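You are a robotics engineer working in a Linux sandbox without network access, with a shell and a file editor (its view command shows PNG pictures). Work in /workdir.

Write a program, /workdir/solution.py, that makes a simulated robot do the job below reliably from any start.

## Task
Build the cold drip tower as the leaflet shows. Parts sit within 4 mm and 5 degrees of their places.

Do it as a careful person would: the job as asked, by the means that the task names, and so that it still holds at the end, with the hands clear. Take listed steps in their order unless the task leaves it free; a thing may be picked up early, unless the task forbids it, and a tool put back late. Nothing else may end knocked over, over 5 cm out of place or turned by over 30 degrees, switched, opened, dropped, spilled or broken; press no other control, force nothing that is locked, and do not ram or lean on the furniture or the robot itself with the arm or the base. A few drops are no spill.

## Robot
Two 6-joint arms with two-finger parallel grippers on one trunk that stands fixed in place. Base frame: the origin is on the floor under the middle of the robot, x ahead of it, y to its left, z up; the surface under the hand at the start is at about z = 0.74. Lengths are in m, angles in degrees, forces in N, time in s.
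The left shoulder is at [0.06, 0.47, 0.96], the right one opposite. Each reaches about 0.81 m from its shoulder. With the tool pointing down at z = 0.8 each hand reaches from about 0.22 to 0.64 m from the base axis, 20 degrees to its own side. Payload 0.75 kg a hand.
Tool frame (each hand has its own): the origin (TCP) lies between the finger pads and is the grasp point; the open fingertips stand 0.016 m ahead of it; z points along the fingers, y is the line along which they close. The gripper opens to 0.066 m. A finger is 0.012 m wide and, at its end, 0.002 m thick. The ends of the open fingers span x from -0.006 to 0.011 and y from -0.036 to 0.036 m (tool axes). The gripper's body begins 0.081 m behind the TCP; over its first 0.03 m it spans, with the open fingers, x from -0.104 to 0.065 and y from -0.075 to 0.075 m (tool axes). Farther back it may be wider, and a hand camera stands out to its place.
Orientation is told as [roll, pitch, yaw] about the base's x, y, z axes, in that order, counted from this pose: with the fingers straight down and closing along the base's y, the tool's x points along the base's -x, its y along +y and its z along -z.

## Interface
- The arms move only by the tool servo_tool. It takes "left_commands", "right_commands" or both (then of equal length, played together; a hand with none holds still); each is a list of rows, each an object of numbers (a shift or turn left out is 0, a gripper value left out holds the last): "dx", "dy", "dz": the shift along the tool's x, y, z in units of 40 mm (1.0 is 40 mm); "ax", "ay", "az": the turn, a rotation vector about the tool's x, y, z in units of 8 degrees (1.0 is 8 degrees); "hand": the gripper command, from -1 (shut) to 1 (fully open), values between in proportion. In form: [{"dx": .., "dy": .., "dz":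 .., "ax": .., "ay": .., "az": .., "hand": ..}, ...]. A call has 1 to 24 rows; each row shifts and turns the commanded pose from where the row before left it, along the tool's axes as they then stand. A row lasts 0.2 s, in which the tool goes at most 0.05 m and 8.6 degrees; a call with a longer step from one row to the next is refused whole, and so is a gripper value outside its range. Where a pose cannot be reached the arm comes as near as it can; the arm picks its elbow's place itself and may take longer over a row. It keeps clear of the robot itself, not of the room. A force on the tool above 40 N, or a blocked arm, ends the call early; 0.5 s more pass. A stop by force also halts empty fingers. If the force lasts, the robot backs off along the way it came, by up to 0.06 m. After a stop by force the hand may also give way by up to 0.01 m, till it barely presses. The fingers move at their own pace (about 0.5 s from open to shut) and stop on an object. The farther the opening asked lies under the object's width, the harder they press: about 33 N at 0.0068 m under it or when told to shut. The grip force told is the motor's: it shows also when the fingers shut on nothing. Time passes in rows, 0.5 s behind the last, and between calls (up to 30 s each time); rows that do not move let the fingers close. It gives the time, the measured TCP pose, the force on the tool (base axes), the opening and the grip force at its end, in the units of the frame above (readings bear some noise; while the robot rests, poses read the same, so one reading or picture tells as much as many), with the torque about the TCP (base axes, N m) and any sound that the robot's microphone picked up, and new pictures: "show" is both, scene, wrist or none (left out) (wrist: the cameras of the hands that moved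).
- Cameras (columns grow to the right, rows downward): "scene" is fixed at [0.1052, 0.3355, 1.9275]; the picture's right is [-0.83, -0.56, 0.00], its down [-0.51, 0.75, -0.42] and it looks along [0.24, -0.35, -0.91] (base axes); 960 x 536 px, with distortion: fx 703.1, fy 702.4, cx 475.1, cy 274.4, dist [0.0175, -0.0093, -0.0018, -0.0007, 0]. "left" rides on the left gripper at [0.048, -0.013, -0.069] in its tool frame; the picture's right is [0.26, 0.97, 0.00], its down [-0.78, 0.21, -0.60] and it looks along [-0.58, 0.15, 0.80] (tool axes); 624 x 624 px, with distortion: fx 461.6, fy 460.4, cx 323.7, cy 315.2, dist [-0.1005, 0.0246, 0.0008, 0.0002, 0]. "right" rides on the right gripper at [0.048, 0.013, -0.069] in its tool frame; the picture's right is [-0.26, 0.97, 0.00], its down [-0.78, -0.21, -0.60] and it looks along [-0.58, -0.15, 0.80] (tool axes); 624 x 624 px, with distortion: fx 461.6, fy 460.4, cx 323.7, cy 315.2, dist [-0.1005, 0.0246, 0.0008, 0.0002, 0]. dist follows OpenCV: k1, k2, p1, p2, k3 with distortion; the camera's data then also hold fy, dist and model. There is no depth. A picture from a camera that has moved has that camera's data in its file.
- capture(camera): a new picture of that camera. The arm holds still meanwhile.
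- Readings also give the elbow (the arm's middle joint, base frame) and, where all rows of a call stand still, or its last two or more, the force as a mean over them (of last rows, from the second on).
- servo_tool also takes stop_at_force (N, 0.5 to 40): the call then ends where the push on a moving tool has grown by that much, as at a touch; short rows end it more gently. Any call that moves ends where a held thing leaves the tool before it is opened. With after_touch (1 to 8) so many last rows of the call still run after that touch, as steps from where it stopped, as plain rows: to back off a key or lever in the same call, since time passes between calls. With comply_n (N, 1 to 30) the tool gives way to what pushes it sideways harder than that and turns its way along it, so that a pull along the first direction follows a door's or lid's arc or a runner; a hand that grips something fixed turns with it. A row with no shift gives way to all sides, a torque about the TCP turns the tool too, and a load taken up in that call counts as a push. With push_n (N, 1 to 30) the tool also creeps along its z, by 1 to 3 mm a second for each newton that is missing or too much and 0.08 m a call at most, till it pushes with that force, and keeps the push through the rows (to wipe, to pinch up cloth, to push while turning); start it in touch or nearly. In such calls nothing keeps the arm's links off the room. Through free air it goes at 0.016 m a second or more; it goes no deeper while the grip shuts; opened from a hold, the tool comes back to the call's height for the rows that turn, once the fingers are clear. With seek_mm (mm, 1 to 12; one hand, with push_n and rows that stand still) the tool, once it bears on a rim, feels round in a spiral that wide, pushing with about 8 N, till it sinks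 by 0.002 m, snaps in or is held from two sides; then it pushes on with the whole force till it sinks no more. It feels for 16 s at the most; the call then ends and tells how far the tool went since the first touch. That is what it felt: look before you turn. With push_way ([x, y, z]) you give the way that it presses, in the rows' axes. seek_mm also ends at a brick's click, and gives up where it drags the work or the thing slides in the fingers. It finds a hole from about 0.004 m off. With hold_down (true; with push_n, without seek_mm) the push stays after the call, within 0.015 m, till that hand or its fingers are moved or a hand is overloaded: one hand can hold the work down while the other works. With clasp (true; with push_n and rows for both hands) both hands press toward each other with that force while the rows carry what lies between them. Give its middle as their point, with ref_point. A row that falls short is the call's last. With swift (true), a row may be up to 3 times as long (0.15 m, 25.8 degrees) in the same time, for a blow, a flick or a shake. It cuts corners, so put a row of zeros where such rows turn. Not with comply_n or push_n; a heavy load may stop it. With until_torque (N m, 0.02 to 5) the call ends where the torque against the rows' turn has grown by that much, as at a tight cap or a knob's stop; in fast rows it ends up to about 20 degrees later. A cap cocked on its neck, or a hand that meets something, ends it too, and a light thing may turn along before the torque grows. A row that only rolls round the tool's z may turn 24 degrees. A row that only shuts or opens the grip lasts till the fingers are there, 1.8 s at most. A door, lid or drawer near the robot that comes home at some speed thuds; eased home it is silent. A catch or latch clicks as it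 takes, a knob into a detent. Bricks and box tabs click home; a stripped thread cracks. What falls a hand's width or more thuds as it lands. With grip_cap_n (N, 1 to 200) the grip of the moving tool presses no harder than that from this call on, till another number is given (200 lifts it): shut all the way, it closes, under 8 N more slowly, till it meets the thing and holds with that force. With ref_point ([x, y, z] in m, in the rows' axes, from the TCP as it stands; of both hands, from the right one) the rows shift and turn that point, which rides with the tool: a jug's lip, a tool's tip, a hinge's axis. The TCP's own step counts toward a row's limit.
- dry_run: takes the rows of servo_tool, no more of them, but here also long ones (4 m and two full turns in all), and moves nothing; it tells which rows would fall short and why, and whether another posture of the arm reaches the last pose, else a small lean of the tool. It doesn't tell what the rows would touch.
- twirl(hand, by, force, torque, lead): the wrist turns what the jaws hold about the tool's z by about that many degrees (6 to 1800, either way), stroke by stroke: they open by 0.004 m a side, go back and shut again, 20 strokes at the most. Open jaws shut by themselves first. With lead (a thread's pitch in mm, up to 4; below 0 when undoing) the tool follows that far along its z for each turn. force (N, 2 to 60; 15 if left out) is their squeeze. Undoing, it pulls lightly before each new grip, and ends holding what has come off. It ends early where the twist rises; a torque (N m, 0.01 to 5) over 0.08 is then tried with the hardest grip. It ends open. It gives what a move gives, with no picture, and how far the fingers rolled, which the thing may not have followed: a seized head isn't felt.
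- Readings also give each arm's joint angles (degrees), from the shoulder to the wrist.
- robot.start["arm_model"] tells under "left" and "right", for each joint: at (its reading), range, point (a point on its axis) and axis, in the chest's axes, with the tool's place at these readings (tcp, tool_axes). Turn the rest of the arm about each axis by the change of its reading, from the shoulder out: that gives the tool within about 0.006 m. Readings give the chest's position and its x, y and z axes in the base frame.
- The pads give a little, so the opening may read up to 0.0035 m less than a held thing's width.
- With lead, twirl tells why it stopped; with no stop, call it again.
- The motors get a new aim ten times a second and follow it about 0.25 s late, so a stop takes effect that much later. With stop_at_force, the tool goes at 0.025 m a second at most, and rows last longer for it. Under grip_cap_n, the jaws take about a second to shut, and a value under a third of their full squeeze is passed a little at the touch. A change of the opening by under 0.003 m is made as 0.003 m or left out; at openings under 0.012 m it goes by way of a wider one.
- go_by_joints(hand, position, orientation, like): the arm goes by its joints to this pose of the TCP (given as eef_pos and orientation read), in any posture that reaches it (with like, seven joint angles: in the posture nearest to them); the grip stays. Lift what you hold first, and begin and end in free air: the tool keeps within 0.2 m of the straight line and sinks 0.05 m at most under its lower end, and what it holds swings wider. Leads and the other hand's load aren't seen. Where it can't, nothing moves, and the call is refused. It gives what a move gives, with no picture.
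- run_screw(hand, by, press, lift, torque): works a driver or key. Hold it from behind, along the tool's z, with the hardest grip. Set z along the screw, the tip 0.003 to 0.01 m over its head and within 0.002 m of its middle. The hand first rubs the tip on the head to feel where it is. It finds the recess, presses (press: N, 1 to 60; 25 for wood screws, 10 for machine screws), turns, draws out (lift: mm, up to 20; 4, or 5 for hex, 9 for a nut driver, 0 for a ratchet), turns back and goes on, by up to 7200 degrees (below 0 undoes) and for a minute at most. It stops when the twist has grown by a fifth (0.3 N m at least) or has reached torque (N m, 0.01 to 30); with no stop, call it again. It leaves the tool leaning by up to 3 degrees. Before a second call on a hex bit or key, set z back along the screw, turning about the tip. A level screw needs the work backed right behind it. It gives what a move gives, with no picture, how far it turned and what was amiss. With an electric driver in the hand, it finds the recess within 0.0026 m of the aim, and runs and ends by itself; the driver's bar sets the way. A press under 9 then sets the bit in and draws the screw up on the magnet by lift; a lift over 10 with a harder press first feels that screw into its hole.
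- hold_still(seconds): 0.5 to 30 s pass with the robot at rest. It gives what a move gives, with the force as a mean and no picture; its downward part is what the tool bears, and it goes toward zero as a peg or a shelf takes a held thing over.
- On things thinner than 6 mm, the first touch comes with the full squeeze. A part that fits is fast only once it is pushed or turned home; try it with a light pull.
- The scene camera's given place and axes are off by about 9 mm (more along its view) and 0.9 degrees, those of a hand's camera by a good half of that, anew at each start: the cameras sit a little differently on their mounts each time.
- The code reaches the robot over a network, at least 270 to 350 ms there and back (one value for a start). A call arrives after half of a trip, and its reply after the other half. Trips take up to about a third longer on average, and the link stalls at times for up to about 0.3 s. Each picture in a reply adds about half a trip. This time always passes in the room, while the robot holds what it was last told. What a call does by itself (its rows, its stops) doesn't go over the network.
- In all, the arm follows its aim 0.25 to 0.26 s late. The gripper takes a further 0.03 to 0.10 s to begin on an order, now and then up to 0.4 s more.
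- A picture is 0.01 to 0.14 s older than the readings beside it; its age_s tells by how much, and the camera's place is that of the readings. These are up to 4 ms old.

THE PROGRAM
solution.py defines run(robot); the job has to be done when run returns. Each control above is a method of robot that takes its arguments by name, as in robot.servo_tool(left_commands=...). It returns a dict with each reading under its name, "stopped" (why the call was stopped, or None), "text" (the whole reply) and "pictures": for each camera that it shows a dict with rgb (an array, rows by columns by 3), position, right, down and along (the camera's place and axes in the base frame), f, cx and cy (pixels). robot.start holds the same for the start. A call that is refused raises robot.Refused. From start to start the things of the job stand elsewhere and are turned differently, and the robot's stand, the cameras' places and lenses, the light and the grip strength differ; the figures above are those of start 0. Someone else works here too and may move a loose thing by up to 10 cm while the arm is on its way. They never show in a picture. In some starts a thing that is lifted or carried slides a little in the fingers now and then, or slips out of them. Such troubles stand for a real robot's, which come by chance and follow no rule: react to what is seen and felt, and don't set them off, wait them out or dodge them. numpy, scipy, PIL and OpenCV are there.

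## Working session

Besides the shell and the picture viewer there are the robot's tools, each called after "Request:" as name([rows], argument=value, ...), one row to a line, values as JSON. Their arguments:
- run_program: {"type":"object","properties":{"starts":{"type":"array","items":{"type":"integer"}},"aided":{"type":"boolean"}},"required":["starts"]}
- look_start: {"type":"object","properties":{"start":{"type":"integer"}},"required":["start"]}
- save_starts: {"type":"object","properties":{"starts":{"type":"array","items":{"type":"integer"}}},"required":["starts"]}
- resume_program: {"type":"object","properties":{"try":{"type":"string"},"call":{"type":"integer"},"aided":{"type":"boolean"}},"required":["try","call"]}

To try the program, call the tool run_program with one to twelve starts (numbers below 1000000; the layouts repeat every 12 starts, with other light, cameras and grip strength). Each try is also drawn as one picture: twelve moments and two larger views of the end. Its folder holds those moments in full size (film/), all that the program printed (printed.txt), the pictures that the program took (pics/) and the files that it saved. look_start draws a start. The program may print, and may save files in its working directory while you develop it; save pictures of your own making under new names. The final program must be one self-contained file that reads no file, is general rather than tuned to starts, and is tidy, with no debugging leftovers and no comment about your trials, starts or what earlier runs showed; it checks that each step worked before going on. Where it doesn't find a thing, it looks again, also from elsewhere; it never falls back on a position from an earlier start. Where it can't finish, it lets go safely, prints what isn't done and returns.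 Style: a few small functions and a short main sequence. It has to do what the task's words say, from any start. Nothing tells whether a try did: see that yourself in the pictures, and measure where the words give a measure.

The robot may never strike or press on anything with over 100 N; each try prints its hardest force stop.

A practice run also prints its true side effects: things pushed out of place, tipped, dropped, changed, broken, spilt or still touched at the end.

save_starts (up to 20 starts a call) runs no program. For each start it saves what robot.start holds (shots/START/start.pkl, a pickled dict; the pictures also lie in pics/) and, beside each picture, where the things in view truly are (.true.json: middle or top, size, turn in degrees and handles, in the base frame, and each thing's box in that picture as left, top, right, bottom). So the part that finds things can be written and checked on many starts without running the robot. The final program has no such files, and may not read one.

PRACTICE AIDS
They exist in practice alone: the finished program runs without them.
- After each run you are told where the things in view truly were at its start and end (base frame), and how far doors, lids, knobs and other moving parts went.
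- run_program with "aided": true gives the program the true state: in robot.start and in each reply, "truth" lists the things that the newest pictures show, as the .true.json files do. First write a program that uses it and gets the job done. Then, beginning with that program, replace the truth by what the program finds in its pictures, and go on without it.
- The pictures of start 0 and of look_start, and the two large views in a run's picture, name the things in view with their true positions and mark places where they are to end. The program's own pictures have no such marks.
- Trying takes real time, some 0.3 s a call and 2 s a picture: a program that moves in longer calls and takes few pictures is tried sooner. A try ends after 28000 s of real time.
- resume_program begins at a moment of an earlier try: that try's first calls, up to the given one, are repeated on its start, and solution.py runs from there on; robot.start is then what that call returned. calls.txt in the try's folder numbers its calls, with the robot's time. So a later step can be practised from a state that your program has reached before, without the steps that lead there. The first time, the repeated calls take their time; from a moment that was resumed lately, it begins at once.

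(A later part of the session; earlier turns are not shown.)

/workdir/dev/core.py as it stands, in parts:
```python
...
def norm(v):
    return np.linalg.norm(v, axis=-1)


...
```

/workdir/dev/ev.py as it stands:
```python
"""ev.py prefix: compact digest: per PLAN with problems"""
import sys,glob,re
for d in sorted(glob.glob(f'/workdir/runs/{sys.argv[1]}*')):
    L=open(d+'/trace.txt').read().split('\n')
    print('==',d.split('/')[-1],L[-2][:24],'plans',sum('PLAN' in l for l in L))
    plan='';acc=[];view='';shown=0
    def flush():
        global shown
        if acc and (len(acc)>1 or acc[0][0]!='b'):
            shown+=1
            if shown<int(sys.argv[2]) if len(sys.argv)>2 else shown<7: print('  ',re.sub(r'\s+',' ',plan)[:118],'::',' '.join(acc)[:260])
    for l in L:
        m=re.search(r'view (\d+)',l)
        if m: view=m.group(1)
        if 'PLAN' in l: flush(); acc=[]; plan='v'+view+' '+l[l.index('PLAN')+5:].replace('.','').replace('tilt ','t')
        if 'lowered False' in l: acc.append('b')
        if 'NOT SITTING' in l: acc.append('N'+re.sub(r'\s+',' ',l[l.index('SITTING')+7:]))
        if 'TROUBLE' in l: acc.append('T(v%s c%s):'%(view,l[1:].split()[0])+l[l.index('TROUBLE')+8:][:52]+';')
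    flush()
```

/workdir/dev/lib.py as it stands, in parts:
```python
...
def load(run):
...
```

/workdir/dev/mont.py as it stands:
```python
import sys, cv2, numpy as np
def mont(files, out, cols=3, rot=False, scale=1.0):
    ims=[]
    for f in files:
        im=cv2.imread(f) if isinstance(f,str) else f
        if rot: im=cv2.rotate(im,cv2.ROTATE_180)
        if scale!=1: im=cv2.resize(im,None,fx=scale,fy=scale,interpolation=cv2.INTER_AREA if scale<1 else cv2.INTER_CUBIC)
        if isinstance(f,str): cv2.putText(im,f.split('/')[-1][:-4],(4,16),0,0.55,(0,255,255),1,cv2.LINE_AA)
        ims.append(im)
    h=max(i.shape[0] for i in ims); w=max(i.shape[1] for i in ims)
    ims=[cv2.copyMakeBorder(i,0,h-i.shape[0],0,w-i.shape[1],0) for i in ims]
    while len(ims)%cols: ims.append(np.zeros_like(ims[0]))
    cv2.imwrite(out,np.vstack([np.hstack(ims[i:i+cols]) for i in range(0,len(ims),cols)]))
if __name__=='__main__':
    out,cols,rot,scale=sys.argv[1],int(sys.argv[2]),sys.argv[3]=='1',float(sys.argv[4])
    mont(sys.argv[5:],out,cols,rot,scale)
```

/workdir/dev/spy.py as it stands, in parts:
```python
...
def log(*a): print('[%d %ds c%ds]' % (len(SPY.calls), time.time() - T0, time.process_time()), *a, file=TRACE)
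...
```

View /workdir/v/a.png

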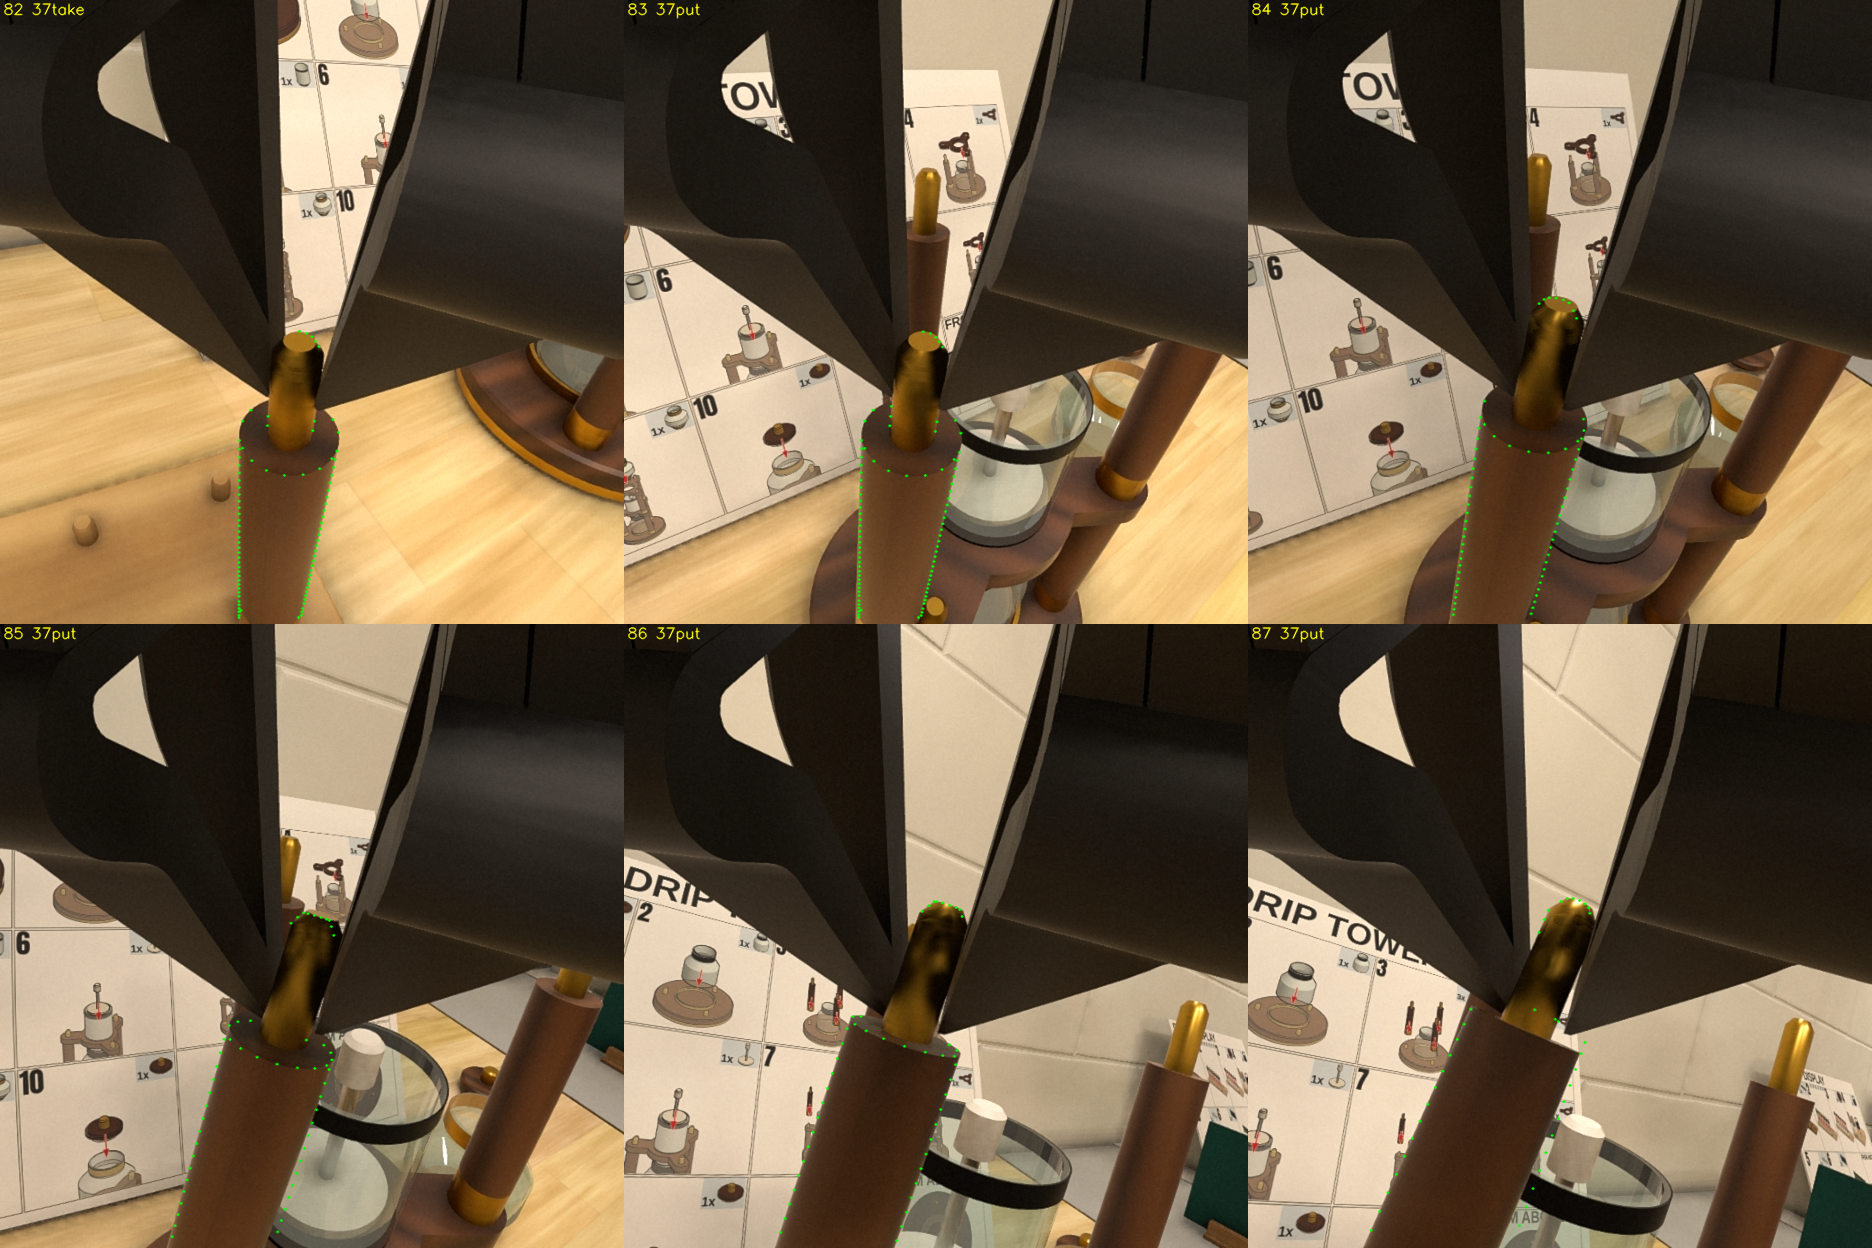

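```bash
cd /workdir && python3 dev/ev.py 016_start30 12; awk '/view 22 /,/view 48 /' runs/016_start30/trace.txt | cut -c1-170 | grep -v measure_part | head -70
```

```text
== 016_start30 [557 1616s c203s] END plans 11
   v41 left t10 shelf [372 116 740] hd -60 -> shelf [425 -67 862] hd -67 final :: b b b T(v47 c201):the left arm can't reach there;
   v49 left t10 shelf [425 163 740] hd 30 -> shelf [426 -68 862] hd -67 final :: T(v63 c249):the shelf is not where it was;
   v63 left t10 shelf [345 113 740] hd -94 -> shelf [426 -68 862] hd -67 final :: b b b T(v82 c315):the left arm can't reach there;
   v84 left t20 shelf [371 144 740] hd 30 -> shelf [425 -66 862] hd -67 final :: b b T(v102 c385):the left arm can't reach there;
   v104 right t20 shelf [332 121 740] hd 60 -> shelf [426 -67 862] hd 53 final :: T(v122 c448):the shelf is not where it was; N 4 [ 0.6 0.4 -3. -5.7 -3.3 0.2]
   v122 right t10 shelf [425 -68 859] hd 54 -> shelf [424 -68 862] hd 53 final :: T(v140 c502):the shelf is not where it was; N 4 [ 0.5 1.1 -2.9 -6. -3.5 -0.5]
   v140 right t10 shelf [425 -67 859] hd 54 -> shelf [425 -68 862] hd 53 final :: T(v158 c555):the shelf is not where it was;
[66 533s c102s]   view 22 measure_load carafe [ 0.1 -0.  -0.3 -0.5  0.6  0.1] match 0.63 n 86
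[66 533s c102s]   view 22 measure_tower base [ 0.  -0.2  1.1  0.  -0.  -0.1] match 0.69 n 164
[66 533s c102s]   sits 3 [-0.3  0.9  0.9  0.6  0.5 -0. ]
[70 541s c103s]   sits 4 [-0.3  0.7  0.3  0.1  0.2 -0. ]
[70 553s c109s] PLAN left tilt 30 pillar [500. 295. 752.] hd -45 -> pillar [ 386. -120.  762.] hd -67 final
[80 579s c110s]     grip 20.7 force 32.8
[83 586s c110s]   view 26 measure_load pillar [ 0.6 -0.  -0.5  0.2 -0.2 -0.1] match 0.98 n 89
[89 602s c112s]   view 27 measure_load pillar [ 0.6 -0.1 -0.  -0.1 -0.4  0. ] match 0.84 n 88
[89 602s c112s]   view 27 measure_tower carafe [ 1.   1.5 -0.1 -0.1 -0.1  0. ] match 0.62 n 92
[95 613s c112s]   lowered True [-0.  -0.2  0.7 -0.1  0.2  0.3] F [-11.5, 20.4, 0.0]
[96 615s c112s]   view 28 measure_load pillar [ 0.2 -0.  -0.1 -0.   0.4  0. ] match 0.83 n 88
[96 616s c112s]   view 28 measure_tower carafe [-0.1 -0.1  0.3 -0.1 -0.  -0. ] match 0.61 n 103
[96 616s c112s]   sits 3 [ 0.3 -0.4  0.5 -0.2  0.4  0.3]
[100 623s c113s]   sits 4 [-1.7 -0.7  1.1  0.1 -0.  -0. ]
[100 628s c117s] PLAN left tilt 38 pillar [555. 302. 752.] hd -45 -> pillar [489. -74. 762.] hd -52 final
[110 648s c118s]     grip 20.7 force 32.8
[113 653s c118s]   view 32 measure_load pillar [ 0.1 -0.1  0.1 -0.2  0.4  0.2] match 0.93 n 78
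[117 669s c119s]   view 33 measure_load pillar [ 0.3 -0.1 -0.3 -0.1 -0.8  0. ] match 0.99 n 77
[117 669s c119s]   view 33 measure_tower pillar [-0.2  0.2 -0.1 -0.  -0.   0. ] match 0.90 n 10
[126 682s c120s]   lowered True [-0.6  0.1  0.9  0.   0.1  0.4] F [-2.8, 3.6, 4.0]
[127 684s c120s]   view 34 measure_load pillar [ 0.2 -0.   0.1  0.1  0.2 -0.1] match 0.94 n 77
[127 684s c120s]   view 34 measure_tower pillar [ 0.5 -0.5 -0.5 -0.1 -0.1 -0. ] match 0.70 n 46
[127 684s c120s]   sits 3 [-0.7 -0.6  0.8 -0.2  0.3  0.3]
[131 692s c120s]   sits 4 [-2.2 -0.8  1.1  0.   0.   0. ]
[131 697s c125s] PLAN left tilt 10 pillar [507. 239. 752.] hd -30 -> pillar [401.  -8. 762.] hd -52 final
[142 714s c126s]     grip 20.5 force 33.2
[145 720s c126s]   view 38 measure_load pillar [ 0.9 -0.1 -0.6 -0.4 -0.3  0.1] match 0.88 n 88
[150 734s c127s]   view 39 measure_load pillar [-1.3 -0.   1.2  0.2  0.7 -0. ] match 0.73 n 88
[150 734s c127s]   view 39 measure_tower pillar [-0.9  0.4  0.5 -0.1 -0.  -0.3] match 0.70 n 236
[155 744s c127s]   lowered True [ 1.1  0.2  0.4  0.1  0.2 -0.1] F [3.6, -5.0, 7.9]
[156 746s c127s]   view 40 measure_load pillar [-0.1  0.   0.1  0.1  0.7 -0. ] match 0.62 n 88
[156 746s c128s]   view 40 measure_tower pillar [ 0.  -0.   0.5 -0.   0.  -0. ] match 0.72 n 209
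[156 746s c128s]   sits 3 [ 0.9 -0.3 -0.  -0.2  0.8 -0.1]
[160 753s c128s]   sits 4 [ 0.7 -0.6 -0.3 -0.1  0.1  0. ]
[160 754s c129s] PLAN left tilt 10 shelf [372. 116. 740.] hd -60 -> shelf [425. -67. 862.] hd -67 final
[170 776s c130s]     grip 28.9 force 33.0
[173 783s c130s]   view 44 measure_load shelf [ 0.6 -0.  -0.3 -0.1  0.1  0.1] match 0.82 n 116
[177 797s c131s]   view 45 measure_load shelf [ 0.1  0.  -0.1 -0.   0.1  0. ] match 0.80 n 116
[177 797s c132s]   view 45 measure_tower pillar [ 0.1 -0.1  0.6  0.  -0.1  0.2] match 0.62 n 283
[186 814s c132s]   lowered False [-6.8 -1.  17.7 -0.2  2.   0.3] F [3.7, -4.7, 12.7]
[188 821s c132s]   view 46 measure_load shelf [ 0.3  0.1 -0.3  0.9 -4.7 -0.4] match 0.76 n 115
[188 822s c132s]   view 46 measure_tower pillar [-0.5  0.   0.7  0.1 -0.1  0.2] match 0.60 n 318
[196 836s c133s]   lowered False [-1.5  0.6 26.5 -0.   1.  -0. ] F [13.9, -19.8, 2.5]
[198 841s c133s]   view 47 measure_load shelf [-0.   0.   0.2 -0.1 -0.5  0. ] match 0.78 n 115
[198 841s c133s]   view 47 measure_tower pillar [ 1.5 -1.6  1.3 -0.  -0.  -0.3] match 0.55 n 250
[201 848s c133s]   lowered False [-1.   1.2 26.3  0.1  0.6 -0. ] F [7.0, -10.9, 0.8]
[201 848s c133s] TROUBLE the left arm can't reach there
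[201 848s c133s] FREE HAND
[206 867s c136s]   view 48 measure_load shelf [-0.  -0.  -0.  -0.1  0.1 -0. ] match 0.86 n 115
```

```bash
cd /workdir/dev && OMP_NUM_THREADS=1 python3 - <<'E'
from lib import *
V,calls=pickle.load(open('/workdir/runs/016_start30/log.pkl','rb'))[:2]
last=None
for i,d in enumerate(V[:125]):
    if i<22: continue
    b=[t for t in d['truth'] or [] if t['name']=='tower base']
    if b: B=np.array(b[0]['centre'])*1000
    s=[(tuple((np.array(t['centre'])*1000).round().astype(int).tolist()),t['tilt']) for t in d['truth'] or [] if t['name'] in('walnut pillar','walnut shelf') and norm(np.array(t['centre'][:2])*1000-B[:2])<130]
    if d['tag']!='look_at': print(i,d['tag'],d['call'],round(d['opening'],1),s)
E
```

```text
22 lower 66 51.3 []
23 let_go 70 62.3 []
24 take 75 39.0 []
25 take 77 39.0 []
26 take 83 20.7 []
27 put 89 20.7 [((383, -128, 859), 0)]
28 lower 96 20.7 [((383, -126, 825), 1)]
29 let_go 100 31.7 [((382, -125, 825), 0)]
30 take 105 38.8 [((382, -125, 825), 0)]
31 take 107 38.8 [((382, -125, 825), 0)]
32 take 113 20.7 [((382, -125, 825), 0)]
33 put 117 20.7 [((382, -125, 825), 0), ((483, -85, 855), 0)]
34 lower 127 20.7 [((382, -125, 825), 0), ((486, -83, 825), 1)]
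35 let_go 131 31.7 [((382, -125, 825), 0), ((485, -83, 825), 0)]
36 take 135 38.8 [((382, -125, 825), 0), ((485, -83, 825), 0)]
37 take 137 38.8 [((382, -125, 825), 0), ((485, -83, 825), 0)]
38 take 145 20.5 [((382, -125, 825), 0), ((485, -83, 825), 0)]
39 put 150 20.5 [((382, -125, 825), 0), ((400, -16, 853), 0), ((485, -83, 825), 0)]
40 lower 156 20.5 [((382, -125, 825), 0), ((398, -15, 825), 0), ((485, -83, 825), 0)]
41 let_go 160 32.5 [((382, -125, 825), 0), ((398, -15, 825), 0), ((485, -83, 825), 0)]
42 take 164 47.5 [((382, -125, 825), 0), ((398, -15, 825), 0), ((485, -83, 825), 0)]
43 take 166 47.5 [((382, -125, 825), 0), ((398, -15, 825), 0), ((485, -83, 825), 0)]
44 take 173 28.9 [((382, -125, 825), 0), ((398, -15, 825), 0), ((485, -83, 825), 0)]
45 put 177 28.9 [((382, -125, 825), 0), ((398, -15, 825), 0), ((485, -83, 825), 0), ((438, -78, 913), 0)]
46 put 188 28.9 [((382, -125, 825), 0), ((412, -32, 828), 22), ((485, -83, 825), 0), ((441, -83, 921), 7)]
47 put 198 28.9 [((382, -125, 825), 0), ((413, -33, 828), 22), ((485, -83, 825), 0), ((436, -76, 911), 1)]
48 put 206 28.9 [((382, -125, 825), 0), ((413, -33, 828), 23), ((485, -83, 825), 0)]
49 let_go 213 39.9 [((382, -125, 825), 0), ((413, -33, 828), 23), ((485, -83, 825), 0)]
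62 take 247 46.9 [((382, -125, 825), 0), ((413, -33, 828), 23), ((485, -83, 825), 0)]
63 take 249 46.9 [((382, -125, 825), 0), ((413, -33, 828), 23), ((485, -83, 825), 0)]
76 take 282 46.9 [((382, -125, 825), 0), ((413, -33, 828), 23), ((485, -83, 825), 0)]
77 take 284 46.9 [((382, -125, 825), 0), ((413, -33, 828), 23), ((485, -83, 825), 0)]
78 take 289 28.9 [((382, -125, 825), 0), ((413, -32, 828), 23), ((485, -83, 825), 0)]
79 put 292 28.9 [((382, -125, 825), 0), ((413, -32, 828), 23), ((485, -83, 825), 0), ((415, -62, 912), 0)]
80 put 299 28.9 [((382, -125, 825), 0), ((414, -32, 828), 23), ((485, -83, 825), 0), ((416, -62, 913), 1)]
81 put 309 28.9 [((382, -125, 825), 0), ((415, -32, 827), 24), ((485, -83, 825), 0), ((417, -61, 912), 1)]
82 put 315 28.9 [((382, -125, 825), 0), ((420, -33, 826), 28), ((485, -83, 825), 0), ((417, -58, 929), 25)]
83 put 319 28.9 [((382, -125, 825), 0), ((420, -33, 826), 28), ((485, -83, 825), 0)]
84 let_go 326 39.9 [((382, -125, 825), 0), ((420, -33, 826), 28), ((485, -83, 825), 0)]
97 take 359 46.9 [((382, -125, 825), 0), ((420, -33, 826), 28), ((485, -83, 825), 0)]
98 take 361 46.9 [((382, -125, 825), 0), ((420, -33, 826), 28), ((485, -83, 825), 0)]
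99 take 366 28.9 [((382, -125, 825), 0), ((420, -33, 826), 28), ((485, -83, 825), 0)]
100 put 370 28.9 [((382, -125, 825), 0), ((420, -33, 826), 28), ((485, -83, 825), 0), ((439, -78, 913), 1)]
101 put 380 29.1 [((382, -125, 825), 0), ((423, -32, 825), 30), ((485, -83, 825), 0), ((440, -75, 928), 14)]
102 put 385 29.1 [((382, -125, 825), 0), ((430, -30, 822), 35), ((485, -83, 825), 0), ((438, -75, 921), 10)]
103 put 389 29.1 [((382, -125, 825), 0), ((430, -30, 822), 35), ((485, -83, 825), 0)]
104 let_go 396 40.1 [((382, -125, 825), 0), ((430, -30, 822), 35), ((485, -83, 825), 0)]
117 take 429 46.9 [((382, -125, 825), 0), ((430, -30, 822), 35), ((485, -83, 825), 0)]
118 take 431 46.9 [((382, -125, 825), 0), ((430, -30, 822), 35), ((485, -83, 825), 0)]
119 take 436 28.9 [((382, -125, 825), 0), ((430, -30, 822), 35), ((485, -83, 825), 0)]
120 put 440 28.9 [((382, -125, 825), 0), ((430, -30, 822), 35), ((485, -83, 825), 0), ((438, -76, 912), 0)]
121 lower 444 28.9 [((382, -125, 825), 0), ((431, -29, 822), 36), ((485, -83, 825), 1), ((439, -77, 868), 0)]
122 let_go 448 39.9 [((382, -125, 825), 0), ((433, -30, 820), 38), ((485, -83, 825), 0), ((438, -77, 866), 7)]
```

```bash
cd /workdir/dev && cat desc.py; OMP_NUM_THREADS=1 python3 tw.py 016_start30 26 47
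```

```text
from lib import *
import os,collections
def reading(r,side):
    T=shift(*np.array(r[side+'_eef_pos'])*1000); T[:3,:3]=Rotation.from_euler('xyz',r[side+'_orientation'],degrees=True).as_matrix()@DOWN
    return inverse(side,T)
for run in sys.argv[1:]:
    V,calls=pickle.load(open(f'/workdir/runs/{run}/log.pkl','rb'))[:2]
    for i,d in enumerate(V[:-1]):
        ms=d['measures']
        if d['tag']=='put' and ms[-1]['who']=='measure_tower':
            L=max(ms[:-1],key=lambda m:m['result'][1]); T=ms[-1]; name=L['parts'][0][0]; side=d['side']; arm=FakeArm(side,d['cal'])
            hand=forward(side,arm.true_joints(d['reading'])); load_=inv(hand)@L['result'][0]@L['parts'][0][1]
            tower=upright(T['result'][0]@T['frame'],T['frame'][2,3]); foot=(hand@load_)[:3,3]
            seat=min((carried(tower,c) for c in (CORNERS if name=='pillar' else MIDDLE)),key=lambda s:norm(s-foot))
            h=spin(Z,-bearing(-hand[:,0]))[:3,:3]; out=[]
            for k in range(d['call'],V[i+1]['call']-1):
                e=h@((forward(side,arm.true_joints(reading(calls[k][2],side)))@load_)[:3,3]-seat); out.append('%.1f,%.1f,%.0f'%tuple(e))
            print(run[-2:],side[0],name[:4],' | '.join(out))
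27 put left pillar tower err [0.7 0.1] yaw 0.2 m0.62 n92 load err [-0.2  2.2  0.2] m0.84 true [ 383. -128.  859.] [0]
28 lower left pillar tower err [0.6 0. ] yaw 0.2 m0.61 n103 load err [-0.   1.6  0.5] m0.83 true [ 383. -126.  825.] [1]
33 put left pillar tower err [0.4 0.3] yaw 0.2 m0.90 n10 load err [-0.6  1.1  0.3] m0.99 true [483. -85. 855.] [0]
34 lower left pillar tower err [ 0.8 -0.2] yaw 0.2 m0.70 n46 load err [-1.   0.9  0.8] m0.94 true [486. -83. 825.] [1]
39 put left pillar tower err [-0.   0.2] yaw -0.2 m0.70 n236 load err [1.  0.3 0.2] m0.73 true [400. -16. 853.] [0]
40 lower left pillar tower err [-0.   0.2] yaw -0.2 m0.72 n209 load err [ 0.6 -0.1 -0. ] m0.62 true [398. -15. 825.] [0]
45 put left shelf tower err [0.1 0.1] yaw -0.0 m0.62 n283 load err [-15.7   2.3   0.5] m0.80 true [438. -78. 913.] [0]
46 put left shelf tower err [-0.4  0.2] yaw 0.2 m0.60 n318 load err [-15.7   2.5   0.3] m0.76 true [441. -83. 921.] [7]
47 put left shelf tower err [ 0.9 -1.5] yaw -0.1 m0.55 n250 load err [-14.9   0.4   0.9] m0.78 true [436. -76. 911.] [1]
```

```bash
cd /workdir/dev && OMP_NUM_THREADS=1 python3 desc.py 016_start3{0,1,2,3,4,5,6,7,9} 014_start2{1,2,3,4,5,6,7,8,9} 2>&1 | grep shel | cut -c1-200;  OMP_NUM_THREADS=1 python3 - <<'E'
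from lib import *
V,calls=pickle.load(open('/workdir/runs/016_start30/log.pkl','rb'))[:2]
for k in range(176,188):
    n,kw,r=calls[k]; print(k,n,len(kw.get('left_commands',[])),r.get('left_force'),r.get('left_wrist_torque'),r.get('left_joint angles'))
E
```

```text
30 l shel -0.8,-1.8,30 | -1.9,-0.8,32 | -2.0,-0.4,27 | -2.1,-0.1,31 | -0.8,-0.4,29 | -1.5,0.5,30 | -0.3,0.7,33 | 1.7,0.1,23 | 5.8,1.1,18 | 6.7,0.6,48
30 l shel -0.7,1.4,27 | 1.5,1.7,34 | 0.4,1.4,36 | 1.4,1.7,35 | 0.5,1.2,34 | 1.7,0.9,35 | -0.2,0.3,27 | 0.5,-0.6,26 | 0.3,-0.5,43
30 l shel -2.2,-1.2,30 | -2.4,-1.2,31 | -1.1,-1.7,26 | -0.1,-2.0,50 | -117.7,-21.0,153 | -215.4,71.8,-27 | -213.5,90.3,-84
30 l shel -1.0,-1.1,29 | -0.2,-1.4,36 | -2.1,0.4,28 | -1.2,-0.2,32 | 1.6,0.8,26 | 2.2,-0.0,47
30 l shel -2.2,-0.4,26 | -1.4,0.0,34 | -0.9,-0.8,26 | -0.4,0.5,28 | -1.6,-0.1,30 | -0.1,0.4,32 | -0.1,0.4,33 | 1.3,1.4,25 | 1.6,1.6,45
30 l shel -2.6,-0.1,30 | -2.4,-0.3,30 | -0.1,1.2,23 | -0.0,2.3,6 | 0.3,1.7,47
30 l shel -0.2,-1.5,64 | -202.7,48.5,49 | -214.1,34.7,-81
30 l shel -0.7,1.8,30 | -1.7,1.5,30 | -1.8,1.1,30 | -1.3,1.0,30 | 0.2,1.5,32 | -1.1,0.7,31 | -1.6,-0.7,21 | 0.9,3.2,10 | 0.8,2.0,46
30 l shel -0.8,-0.7,31 | -1.0,-0.5,21 | 1.2,1.7,12 | 0.4,1.2,44
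30 l shel -0.9,-0.4,67 | -212.5,-6.7,72 | -212.3,-14.6,-82
30 r shel -1.0,-0.3,30 | -0.8,0.7,19 | -0.1,-1.3,1
30 r shel -1.2,-0.9,29 | -1.4,0.0,30 | -1.7,0.1,19 | -0.6,0.1,0
30 r shel -2.2,1.2,29 | -3.0,0.7,28 | -1.5,0.4,30 | -0.7,0.0,31 | -0.8,0.1,20 | -0.8,0.1,1
31 l shel -0.9,0.0,29 | -1.7,-0.0,32 | 0.3,0.9,33 | -2.7,-0.8,27 | -0.2,0.0,35 | -1.7,-0.7,32 | -2.0,-0.9,31 | 0.3,0.2,18 | 1.5,0.3,3
31 l shel 0.5,-0.2,31 | 0.3,-0.1,32 | 0.2,0.1,32 | -0.7,1.1,32 | -1.1,0.2,31 | 0.3,0.7,27 | -0.4,-0.6,43
31 l shel -1.7,-0.6,28 | -1.6,-0.4,32 | -1.9,-0.8,28 | -2.6,-1.5,28 | -1.9,-0.8,31 | -0.7,0.2,32 | 0.0,0.6,18 | 0.8,1.3,1
32 l shel -0.6,0.9,36 | -0.9,0.6,35 | -0.3,0.9,35 | -2.1,0.0,32 | -2.1,0.2,31 | -1.2,0.3,31 | 0.6,0.2,23 | -1.1,-0.1,1
32 l shel -2.3,0.9,32 | -1.2,1.8,30 | -2.5,0.6,30 | -1.5,1.6,32 | -1.7,1.2,31 | -1.0,1.3,32 | -0.4,-0.3,30 | -0.3,-0.9,22 | -0.3,-0.5,1
33 l shel -3.9,0.2,29 | -2.9,-0.5,28 | -1.8,0.9,31 | -1.5,-0.9,31 | -3.5,-0.2,28 | -2.0,-0.7,28 | -1.6,-0.2,31 | -2.2,-0.9,20 | -0.7,0.1,2
33 l shel 0.4,-1.3,34 | -2.2,-0.2,29 | 0.0,0.9,32 | 0.4,0.3,32 | -0.9,-0.4,32 | -0.3,-0.8,21 | 0.2,0.3,2
34 l shel -1.0,-1.4,27 | -0.4,0.4,33 | -2.1,0.6,29 | -1.2,0.4,31 | -1.1,0.2,22 | -0.4,-0.4,1
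34 l shel -0.8,1.2,31 | -1.1,1.1,33 | -0.7,1.1,34 | -0.7,0.9,34 | -0.7,0.3,30 | -0.7,0.4,30 | -0.9,0.9,29 | -0.7,0.4,19 | -0.1,0.1,2
35 r shel -1.5,0.1,32 | -1.3,0.0,19 | -0.8,0.0,1
35 r shel -0.8,-0.2,30 | -1.6,0.1,30 | -0.9,-0.2,32 | -1.0,0.2,20 | -1.2,0.8,2
36 r shel -0.5,0.3,32 | -1.1,0.6,20 | -1.3,0.9,0
36 r shel -0.8,0.4,32 | 0.2,0.1,21 | 0.2,1.3,1
37 l shel -2.9,0.8,30 | -2.7,0.6,30 | -1.2,0.6,31 | -1.2,0.8,21 | -0.1,0.6,1
39 l shel -0.9,0.7,31 | -1.7,0.4,20 | -0.6,-0.1,2
39 l shel -1.2,0.3,31 | -0.2,0.3,21 | -0.4,-0.2,2
176 capture 0 None None None
177 servo_tool 3 [13.9, -20.5, -0.1] [0.12, 0.02, -0.06] [54.9, 49.8, 0.0, 40.1, 3.4, 78.7, -16.2]
178 servo_tool 1 [-4.3, 5.9, -5.1] [-0.1, -0.04, -0.03] [54.9, 49.7, 0.0, 39.9, 3.4, 79.1, -16.2]
179 servo_tool 1 [3.2, -4.1, 3.1] [0.08, 0.11, -0.06] [54.8, 49.8, 0.0, 40.6, 3.2, 78.4, -16.2]
180 servo_tool 1 [-0.4, -0.6, -3.2] [0.1, 0.01, -0.06] [54.8, 49.8, 0.0, 40.0, 3.2, 79.0, -16.1]
181 servo_tool 1 [-1.5, 1.6, -0.3] [-0.01, -0.05, 0.1] [54.8, 49.8, 0.0, 40.4, 3.4, 78.2, -16.1]
182 servo_tool 1 [-12.4, 17.1, -3.2] [-0.11, 0.01, -0.04] [54.8, 49.8, 0.0, 40.1, 3.1, 78.8, -16.1]
183 servo_tool 1 [3.0, -3.8, -2.6] [0.14, -0.01, -0.02] [54.8, 49.9, 0.0, 39.3, 3.1, 79.1, -16.1]
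184 servo_tool 6 [-2.4, 4.7, -1.1] [-0.17, -0.06, 0.08] [54.8, 50.0, 0.0, 41.2, 3.5, 76.7, -16.1]
185 servo_tool 10 [3.7, -4.7, 12.7] [0.03, 0.26, -0.01] [54.8, 49.7, 0.0, 43.3, 3.6, 73.5, -16.2]
186 servo_tool 8 [-12.3, 17.2, -3.7] [-0.01, -0.08, -0.01] [54.8, 49.3, 0.0, 38.2, 3.7, 78.5, -15.8]
187 capture 0 None None None
```

```bash
cd /workdir && sed -n 176,190p runs/016_start30/calls.txt | cut -c1-150; cp solution.py v/solution_dev.py; cat > solution.py <<'E'
import pickle, numpy as np
def run(robot):
    V,calls=pickle.load(open('/workdir/runs/016_start30/log.pkl','rb'))[:2]
    def show(r,tag):
        s=[(tuple((np.array(t['centre'])*1000).round().astype(int).tolist()),t['tilt']) for t in r['truth'] or [] if t['name'] in('walnut pillar','walnut shelf') and np.hypot(t['centre'][0]-.42,t['centre'][1]+.07)<.1]
        print(tag,r['left_eef_pos'],r['left_force'],s)
    for k in (183,184,185,186):
        rows=calls[k][1]['left_commands']
        for j in range(0,len(rows),3):
            show(robot.servo_tool(left_commands=rows[j:j+3],show='wrist'),(k,j))
E
```

```text
176 381.9 s servo_tool
177 382.3 s capture
178 384.8 s servo_tool
179 385.8 s servo_tool
180 386.9 s servo_tool
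181 388.0 s servo_tool
182 389.0 s servo_tool
183 390.1 s servo_tool
184 391.2 s servo_tool
185 393.3 s servo_tool
186 396.1 s servo_tool
187 398.6 s servo_tool
188 399.0 s capture
189 401.7 s servo_tool
190 403.1 s servo_tool
```

Request:
resume_program(try="016_start30", call=183, aided=true)

```text
start 30: the program ran to its end; ended at 406 s after 10 calls; force stops 0; side effects: cd shelf0 is still touched; picture: runs/017_start30/film.png
truly, at the start (base frame, m): tower base middle [0.422, -0.074, 0.758], turned -98.0 degrees; walnut pillar middle [0.503, 0.286, 0.815], turned 96.0 degrees; walnut pillar middle [0.509, 0.231, 0.815], turned 96.0 degrees; walnut pillar middle [0.515, 0.175, 0.815], turned 96.0 degrees; walnut pillar middle [0.558, 0.293, 0.815], turned 96.0 degrees; walnut pillar middle [0.565, 0.237, 0.815], turned 96.0 degrees; walnut pillar middle [0.571, 0.181, 0.815], turned 96.0 degrees; walnut shelf middle [0.389, 0.109, 0.746], turned -90.0 degrees; walnut shelf middle [0.35, 0.288, 0.746], turned 32.0 degrees; glass carafe middle [0.405, -0.425, 0.782], turned -1.0 degrees; grounds chamber middle [0.381, -0.305, 0.778], turned -172.0 degrees; white filter middle [0.498, -0.369, 0.774], turned -36.0 degrees; water flask middle [0.511, -0.238, 0.785], turned -16.0 degrees; flask lid middle [0.643, -0.343, 0.755], turned -116.0 degrees
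truly, at the end (base frame, m): tower base middle [0.422, -0.074, 0.758], turned -98.0 degrees; walnut pillar middle [0.382, -0.125, 0.825], turned 75.0 degrees; walnut pillar middle [0.397, -0.015, 0.825], turned 75.0 degrees; walnut pillar middle [0.515, 0.175, 0.815], turned 97.0 degrees; walnut pillar middle [0.485, -0.083, 0.825], turned 91.0 degrees; walnut pillar middle [0.564, 0.237, 0.815], turned 97.0 degrees; walnut pillar middle [0.571, 0.181, 0.815], turned 97.0 degrees; walnut shelf middle [0.442, -0.083, 0.913], turned -97.0 degrees; walnut shelf middle [0.35, 0.288, 0.746], turned 32.0 degrees; glass carafe middle [0.422, -0.074, 0.804], turned 37.0 degrees; grounds chamber middle [0.381, -0.305, 0.778], turned -172.0 degrees; white filter middle [0.498, -0.369, 0.774], turned -36.0 degrees; water flask middle [0.511, -0.238, 0.785], turned -16.0 degrees; flask lid middle [0.643, -0.343, 0.755], turned -116.0 degrees; tower leaflet middle [0.729, -0.074, 0.873], turned -90.0 degrees; roast sign middle [0.495, -0.665, 0.813], turned 0.0 degrees
(183, 0) [0.4014, -0.0333, 0.9173] [-3.3, 4.8, -4.6] [((382, -125, 825), 0), ((398, -15, 825), 0), ((485, -83, 825), 0), ((439, -77, 902), 0)]
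(184, 0) [0.4015, -0.0344, 0.9111] [6.4, -10.3, 0.6] [((382, -125, 825), 0), ((398, -15, 825), 0), ((485, -83, 825), 0), ((438, -78, 896), 1)]
(184, 3) [0.4021, -0.0358, 0.91] [6.7, -10.1, 4.3] [((382, -125, 825), 0), ((398, -15, 825), 0), ((485, -83, 825), 0), ((439, -79, 895), 1)]
(185, 0) [0.4038, -0.0385, 0.9098] [8.7, -12.9, 9.4] [((382, -125, 825), 0), ((398, -17, 825), 2), ((485, -83, 825), 1), ((441, -82, 894), 0)]
(185, 3) [0.4043, -0.0392, 0.9098] [6.9, -10.4, 13.8] [((383, -126, 825), 1), ((398, -17, 825), 2), ((486, -84, 825), 1), ((442, -83, 894), 0)]
(185, 6) [0.4043, -0.0393, 0.9096] [0.2, -0.2, 15.8] [((383, -126, 825), 1), ((398, -17, 825), 2), ((486, -84, 825), 1), ((442, -83, 894), 0)]
(185, 9) [0.4048, -0.04, 0.9096] [0.8, -0.4, 16.9] [((383, -126, 825), 1), ((399, -18, 825), 3), ((486, -84, 825), 1), ((442, -84, 894), 0)]
(186, 0) [0.4048, -0.0413, 0.9216] [-11.4, 14.7, -3.6] [((382, -125, 825), 0), ((397, -14, 825), 1), ((485, -83, 825), 0), ((442, -85, 906), 0)]
(186, 3) [0.4043, -0.0405, 0.9272] [-11.3, 17.2, -3.0] [((382, -125, 825), 0), ((397, -15, 825), 0), ((485, -83, 825), 0), ((442, -85, 911), 0)]
(186, 6) [0.4045, -0.04, 0.9291] [-11.6, 17.6, -4.1] [((382, -125, 825), 0), ((397, -15, 825), 0), ((485, -83, 825), 0), ((442, -83, 913), 1)]
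```

```bash
cd /workdir && cp v/solution_dev.py solution.py; python3 dev/ev.py 016_start38 12; awk '/view 44 /,/view 52 /' runs/016_start38/trace.txt | cut -c1-250 | head -50
```

```text
== 016_start38 [752 2760s c1028s] END plans 14
   v right t10 carafe [ 301 -219 740] hd 45 -> carafe [ 475 -179 762] hd 33 final :: N 3 [-4.4 1.1 1.6 0.5 2.4 -0. ]
   v46 left t10 pillar [518 103 752] hd -45 -> pillar [283 74 740] hd -60 RELAY :: T(v50 c203):the left arm stopped: stopped in row 1 (left hand): ; b T(v52 c220):the pillar is not where it was; T(v52 c256):not to be seen: pillar;
   v109 left t46 pillar [573 102 752] hd -60 -> pillar [ 427 -138 874] hd -57 final :: N 3 [ 3.4 -0.5 1.6 -0.1 -1.7 -0.4]
   v122 right t10 pillar [362 -6 740] hd 60 -> pillar [ 463 -242 874] hd 34 final :: T(v128 c516):no pillar is to be seen;
   v128 right t46 pillar [ 759 -603 740] hd -15 -> pillar [ 535 -160 874] hd 109 final :: T(v140 c550):the pillar is not where it was; T(v140 c587):not to be seen: pillar; T(v140 c634):no pillar is to be seen; T(v140 c660):no pillar is to be seen; T(v140 c699):no pillar is to be seen; T(v140 c750):no pillar is to be seen;
[165 724s c124s]   view 44 measure_load pillar [-0.2 -0.   0.3 -0.1  0.1  0. ] match 0.63 n 91
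[165 724s c124s]   view 44 measure_tower pillar [-0.2  0.2  1.   0.1  0.   1. ] match 0.65 n 265
[173 737s c124s]   lowered True [-0.   0.2  1.1  0.1 -0.  -0.1] F [0.3, 0.4, 6.2]
[174 739s c124s]   view 45 measure_load pillar [-0.4  0.1  0.3 -0.3  0.3  0. ] match 0.68 n 91
[174 739s c124s]   view 45 measure_tower pillar [ 0.  -0.5  1.   0.1  0.1  0.2] match 0.65 n 194
[174 739s c124s]   sits 3 [ 0.3  1.3  0.8  0.4  0.2 -0.4]
[178 748s c125s]   view 46 measure_part pillar [-0.3  1.2 -0.6  0.4  0.2 -0. ] match 0.64 n 113
[178 748s c125s]   sits 4 [ 0.5  1.6 -0.6  0.4 -0.1 -0. ]
[178 753s c129s] PLAN left tilt 10 pillar [518. 103. 752.] hd -45 -> pillar [283.  74. 740.] hd -60 RELAY
[183 767s c130s]   view 47 measure_part pillar [-1.1  0.3  1.8  0.2  0.2 -0. ] match 0.83 n 113
[185 771s c130s]   view 48 measure_part pillar [-0.1 -0.   0.4 -0.1 -0.1  0. ] match 0.82 n 113
[189 775s c130s]     grip 20.7 force 26.8
[192 781s c131s]   view 49 measure_load pillar [ 0.5  0.   0.8 -1.1 -0.   0.2] match 0.83 n 92
[196 791s c131s]   view 50 measure_load pillar [ 2.1  0.  -1.5  1.5  1.1 -0.3] match 0.53 n 80
[203 802s c131s] !! servo_tool stopped in row 1 (left hand): the force on the tool passed its limit at 40 N (the readings are from after the stop); the commanded pose is now the measured one ['stops so far: 1, the hardest at 40 N', 'stopped in row 1 
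[203 802s c131s] TROUBLE the left arm stopped: stopped in row 1 (left hand): the force on the tool passed its limit at 40 N (the readings are from after the stop); the commanded pose is now the measured one
[203 802s c131s] FREE HAND
[208 813s c132s]   view 51 measure_load pillar [ 3.8 -0.1  3.3 -0.5  6.3  0.1] match 0.74 n 87
[216 826s c132s]   lowered False [12.9  1.4 19.5  0.2 -2.6  0.2] F [1.5, -0.8, 31.0]
[220 836s c133s]   view 52 measure_part pillar [-2.2  1.  -0.3 -0.   0.  -0. ] match 0.06 n 112
```

```bash
cd /workdir/dev && OMP_NUM_THREADS=1 python3 - <<'E'
from lib import *
V,calls=pickle.load(open('/workdir/runs/016_start38/log.pkl','rb'))[:2]
for k in range(190,208):
    n,kw,r=calls[k]; s='left' if 'left_commands' in kw else 'right'
    print(k,n,s,len(kw.get(s+'_commands',[])),r.get(s+'_eef_pos'),r.get(s+'_force'),r.get(s+'_joint angles'),r.get(s+'_opening'),r.get('stopped'))
for i in range(47,53):
    d=V[i]; print(i,d['tag'],d['call'],[(tuple((np.array(t['centre'])*1000).round().astype(int).tolist()),t['tilt']) for t in d['truth'] or [] if t['name'] in('walnut pillar','walnut shelf')])
E
```

```text
190 servo_tool left 4 [0.5152, 0.0945, 0.8791] [0.5, 0.6, -5.6] [40.0, 47.4, 0.0, 50.8, -1.5, 72.6, -8.5] 0.0207 None
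191 capture right 0 None None None None None
192 servo_tool left 2 [0.5128, 0.0953, 0.9013] [0.0, -0.3, -7.1] [40.1, 46.4, 0.0, 48.4, -1.4, 76.5, -10.0] 0.0087 None
193 servo_tool left 11 [0.2855, 0.0658, 0.9028] [6.1, -10.9, -2.7] [61.4, 19.5, 0.0, 94.8, -1.6, 56.2, -1.5] 0.009 None
194 servo_tool left 3 [0.2836, 0.0641, 0.8785] [1.0, -1.5, 6.8] [61.6, 21.4, 0.0, 97.0, -1.3, 51.6, -2.4] 0.009 None
195 capture right 0 None None None None None
196 servo_tool left 9 [0.2854, 0.0521, 0.8576] [-0.2, 1.2, 23.3] [62.7, 23.4, 0.0, 99.0, -3.4, 44.0, -0.1] 0.0087 None
197 servo_tool left 1 [0.2857, 0.0518, 0.8576] [-1.8, 2.6, 23.1] [62.7, 23.4, 0.0, 99.0, -3.6, 43.8, 0.1] 0.0087 None
198 servo_tool left 1 [0.2864, 0.0521, 0.8577] [-0.4, -1.9, 25.7] [62.7, 23.4, 0.0, 99.0, -3.9, 43.8, 0.4] 0.0087 None
199 servo_tool left 1 [0.2863, 0.052, 0.8576] [0.7, -3.1, 29.0] [62.7, 23.4, 0.0, 99.0, -3.8, 43.8, 0.2] 0.0087 None
200 servo_tool left 1 [0.2862, 0.0519, 0.8575] [2.0, -7.6, 32.7] [62.6, 23.4, 0.0, 99.0, -3.6, 43.7, 0.0] 0.0087 None
201 servo_tool left 1 [0.2865, 0.052, 0.8575] [-0.9, -3.3, 34.7] [62.6, 23.4, 0.0, 99.1, -3.7, 43.6, 0.1] 0.0087 None
202 servo_tool left 1 [0.2862, 0.0522, 0.8576] [-2.5, 3.5, -0.9] [62.6, 23.3, 0.0, 99.0, -3.5, 43.8, 0.1] 0.0087 stopped in row 1 (left hand): the force on the tool passed its limit at 40 N (the readings are from after the stop); the commanded pose is now the measured one
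203 servo_tool left 6 [0.2834, 0.0745, 0.8663] [0.4, -1.3, -6.8] [61.1, 21.9, 0.0, 98.6, -1.6, 51.3, -2.9] 0.0087 None
204 servo_tool left 3 [0.2819, 0.0805, 0.8872] [-1.2, 1.1, -6.5] [61.1, 20.1, 0.0, 96.8, -2.0, 56.9, -2.7] 0.0087 None
205 servo_tool left 8 [0.4264, 0.1336, 0.8847] [-10.0, 8.5, -0.5] [43.5, 27.6, 0.0, 85.2, -2.9, 58.9, -4.3] 0.0087 None
206 servo_tool left 2 [0.4251, 0.1304, 0.8662] [3.2, -0.7, 3.0] [43.9, 28.5, 0.0, 87.6, -2.8, 54.2, -4.4] 0.0087 None
207 capture right 0 None None None None None
47 take 183 [((457, -245, 825), 0), ((516, 99, 815), 0), ((423, -140, 825), 0), ((573, 154, 815), 0), ((572, 98, 815), 0), ((570, 42, 815), 0), ((388, 23, 746), 0), ((363, 204, 746), 0)]
48 take 185 [((457, -245, 825), 0), ((516, 99, 815), 0), ((423, -140, 825), 0), ((573, 154, 815), 0), ((572, 98, 815), 0), ((570, 42, 815), 0), ((388, 23, 746), 0), ((363, 204, 746), 0)]
49 take 192 [((457, -245, 825), 0), ((514, 98, 850), 1), ((423, -140, 825), 0), ((573, 154, 815), 0), ((572, 98, 815), 0), ((570, 42, 815), 0), ((388, 23, 746), 0), ((363, 204, 746), 0)]
50 put 196 [((457, -245, 825), 0), ((280, 69, 803), 2), ((423, -140, 825), 0), ((573, 154, 815), 0), ((572, 98, 815), 0), ((570, 42, 815), 0), ((388, 23, 746), 0), ((363, 204, 746), 0)]
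51 put 208 [((457, -245, 825), 0), ((417, 142, 813), 6), ((423, -140, 825), 0), ((573, 154, 815), 0), ((572, 98, 815), 0), ((570, 42, 815), 0), ((388, 23, 746), 0), ((363, 204, 746), 0)]
52 let_go 220 [((457, -245, 825), 0), ((362, 207, 763), 90), ((423, -140, 825), 0), ((573, 154, 815), 0), ((572, 98, 815), 0), ((570, 42, 815), 0), ((388, 23, 746), 0), ((363, 204, 746), 0)]
```

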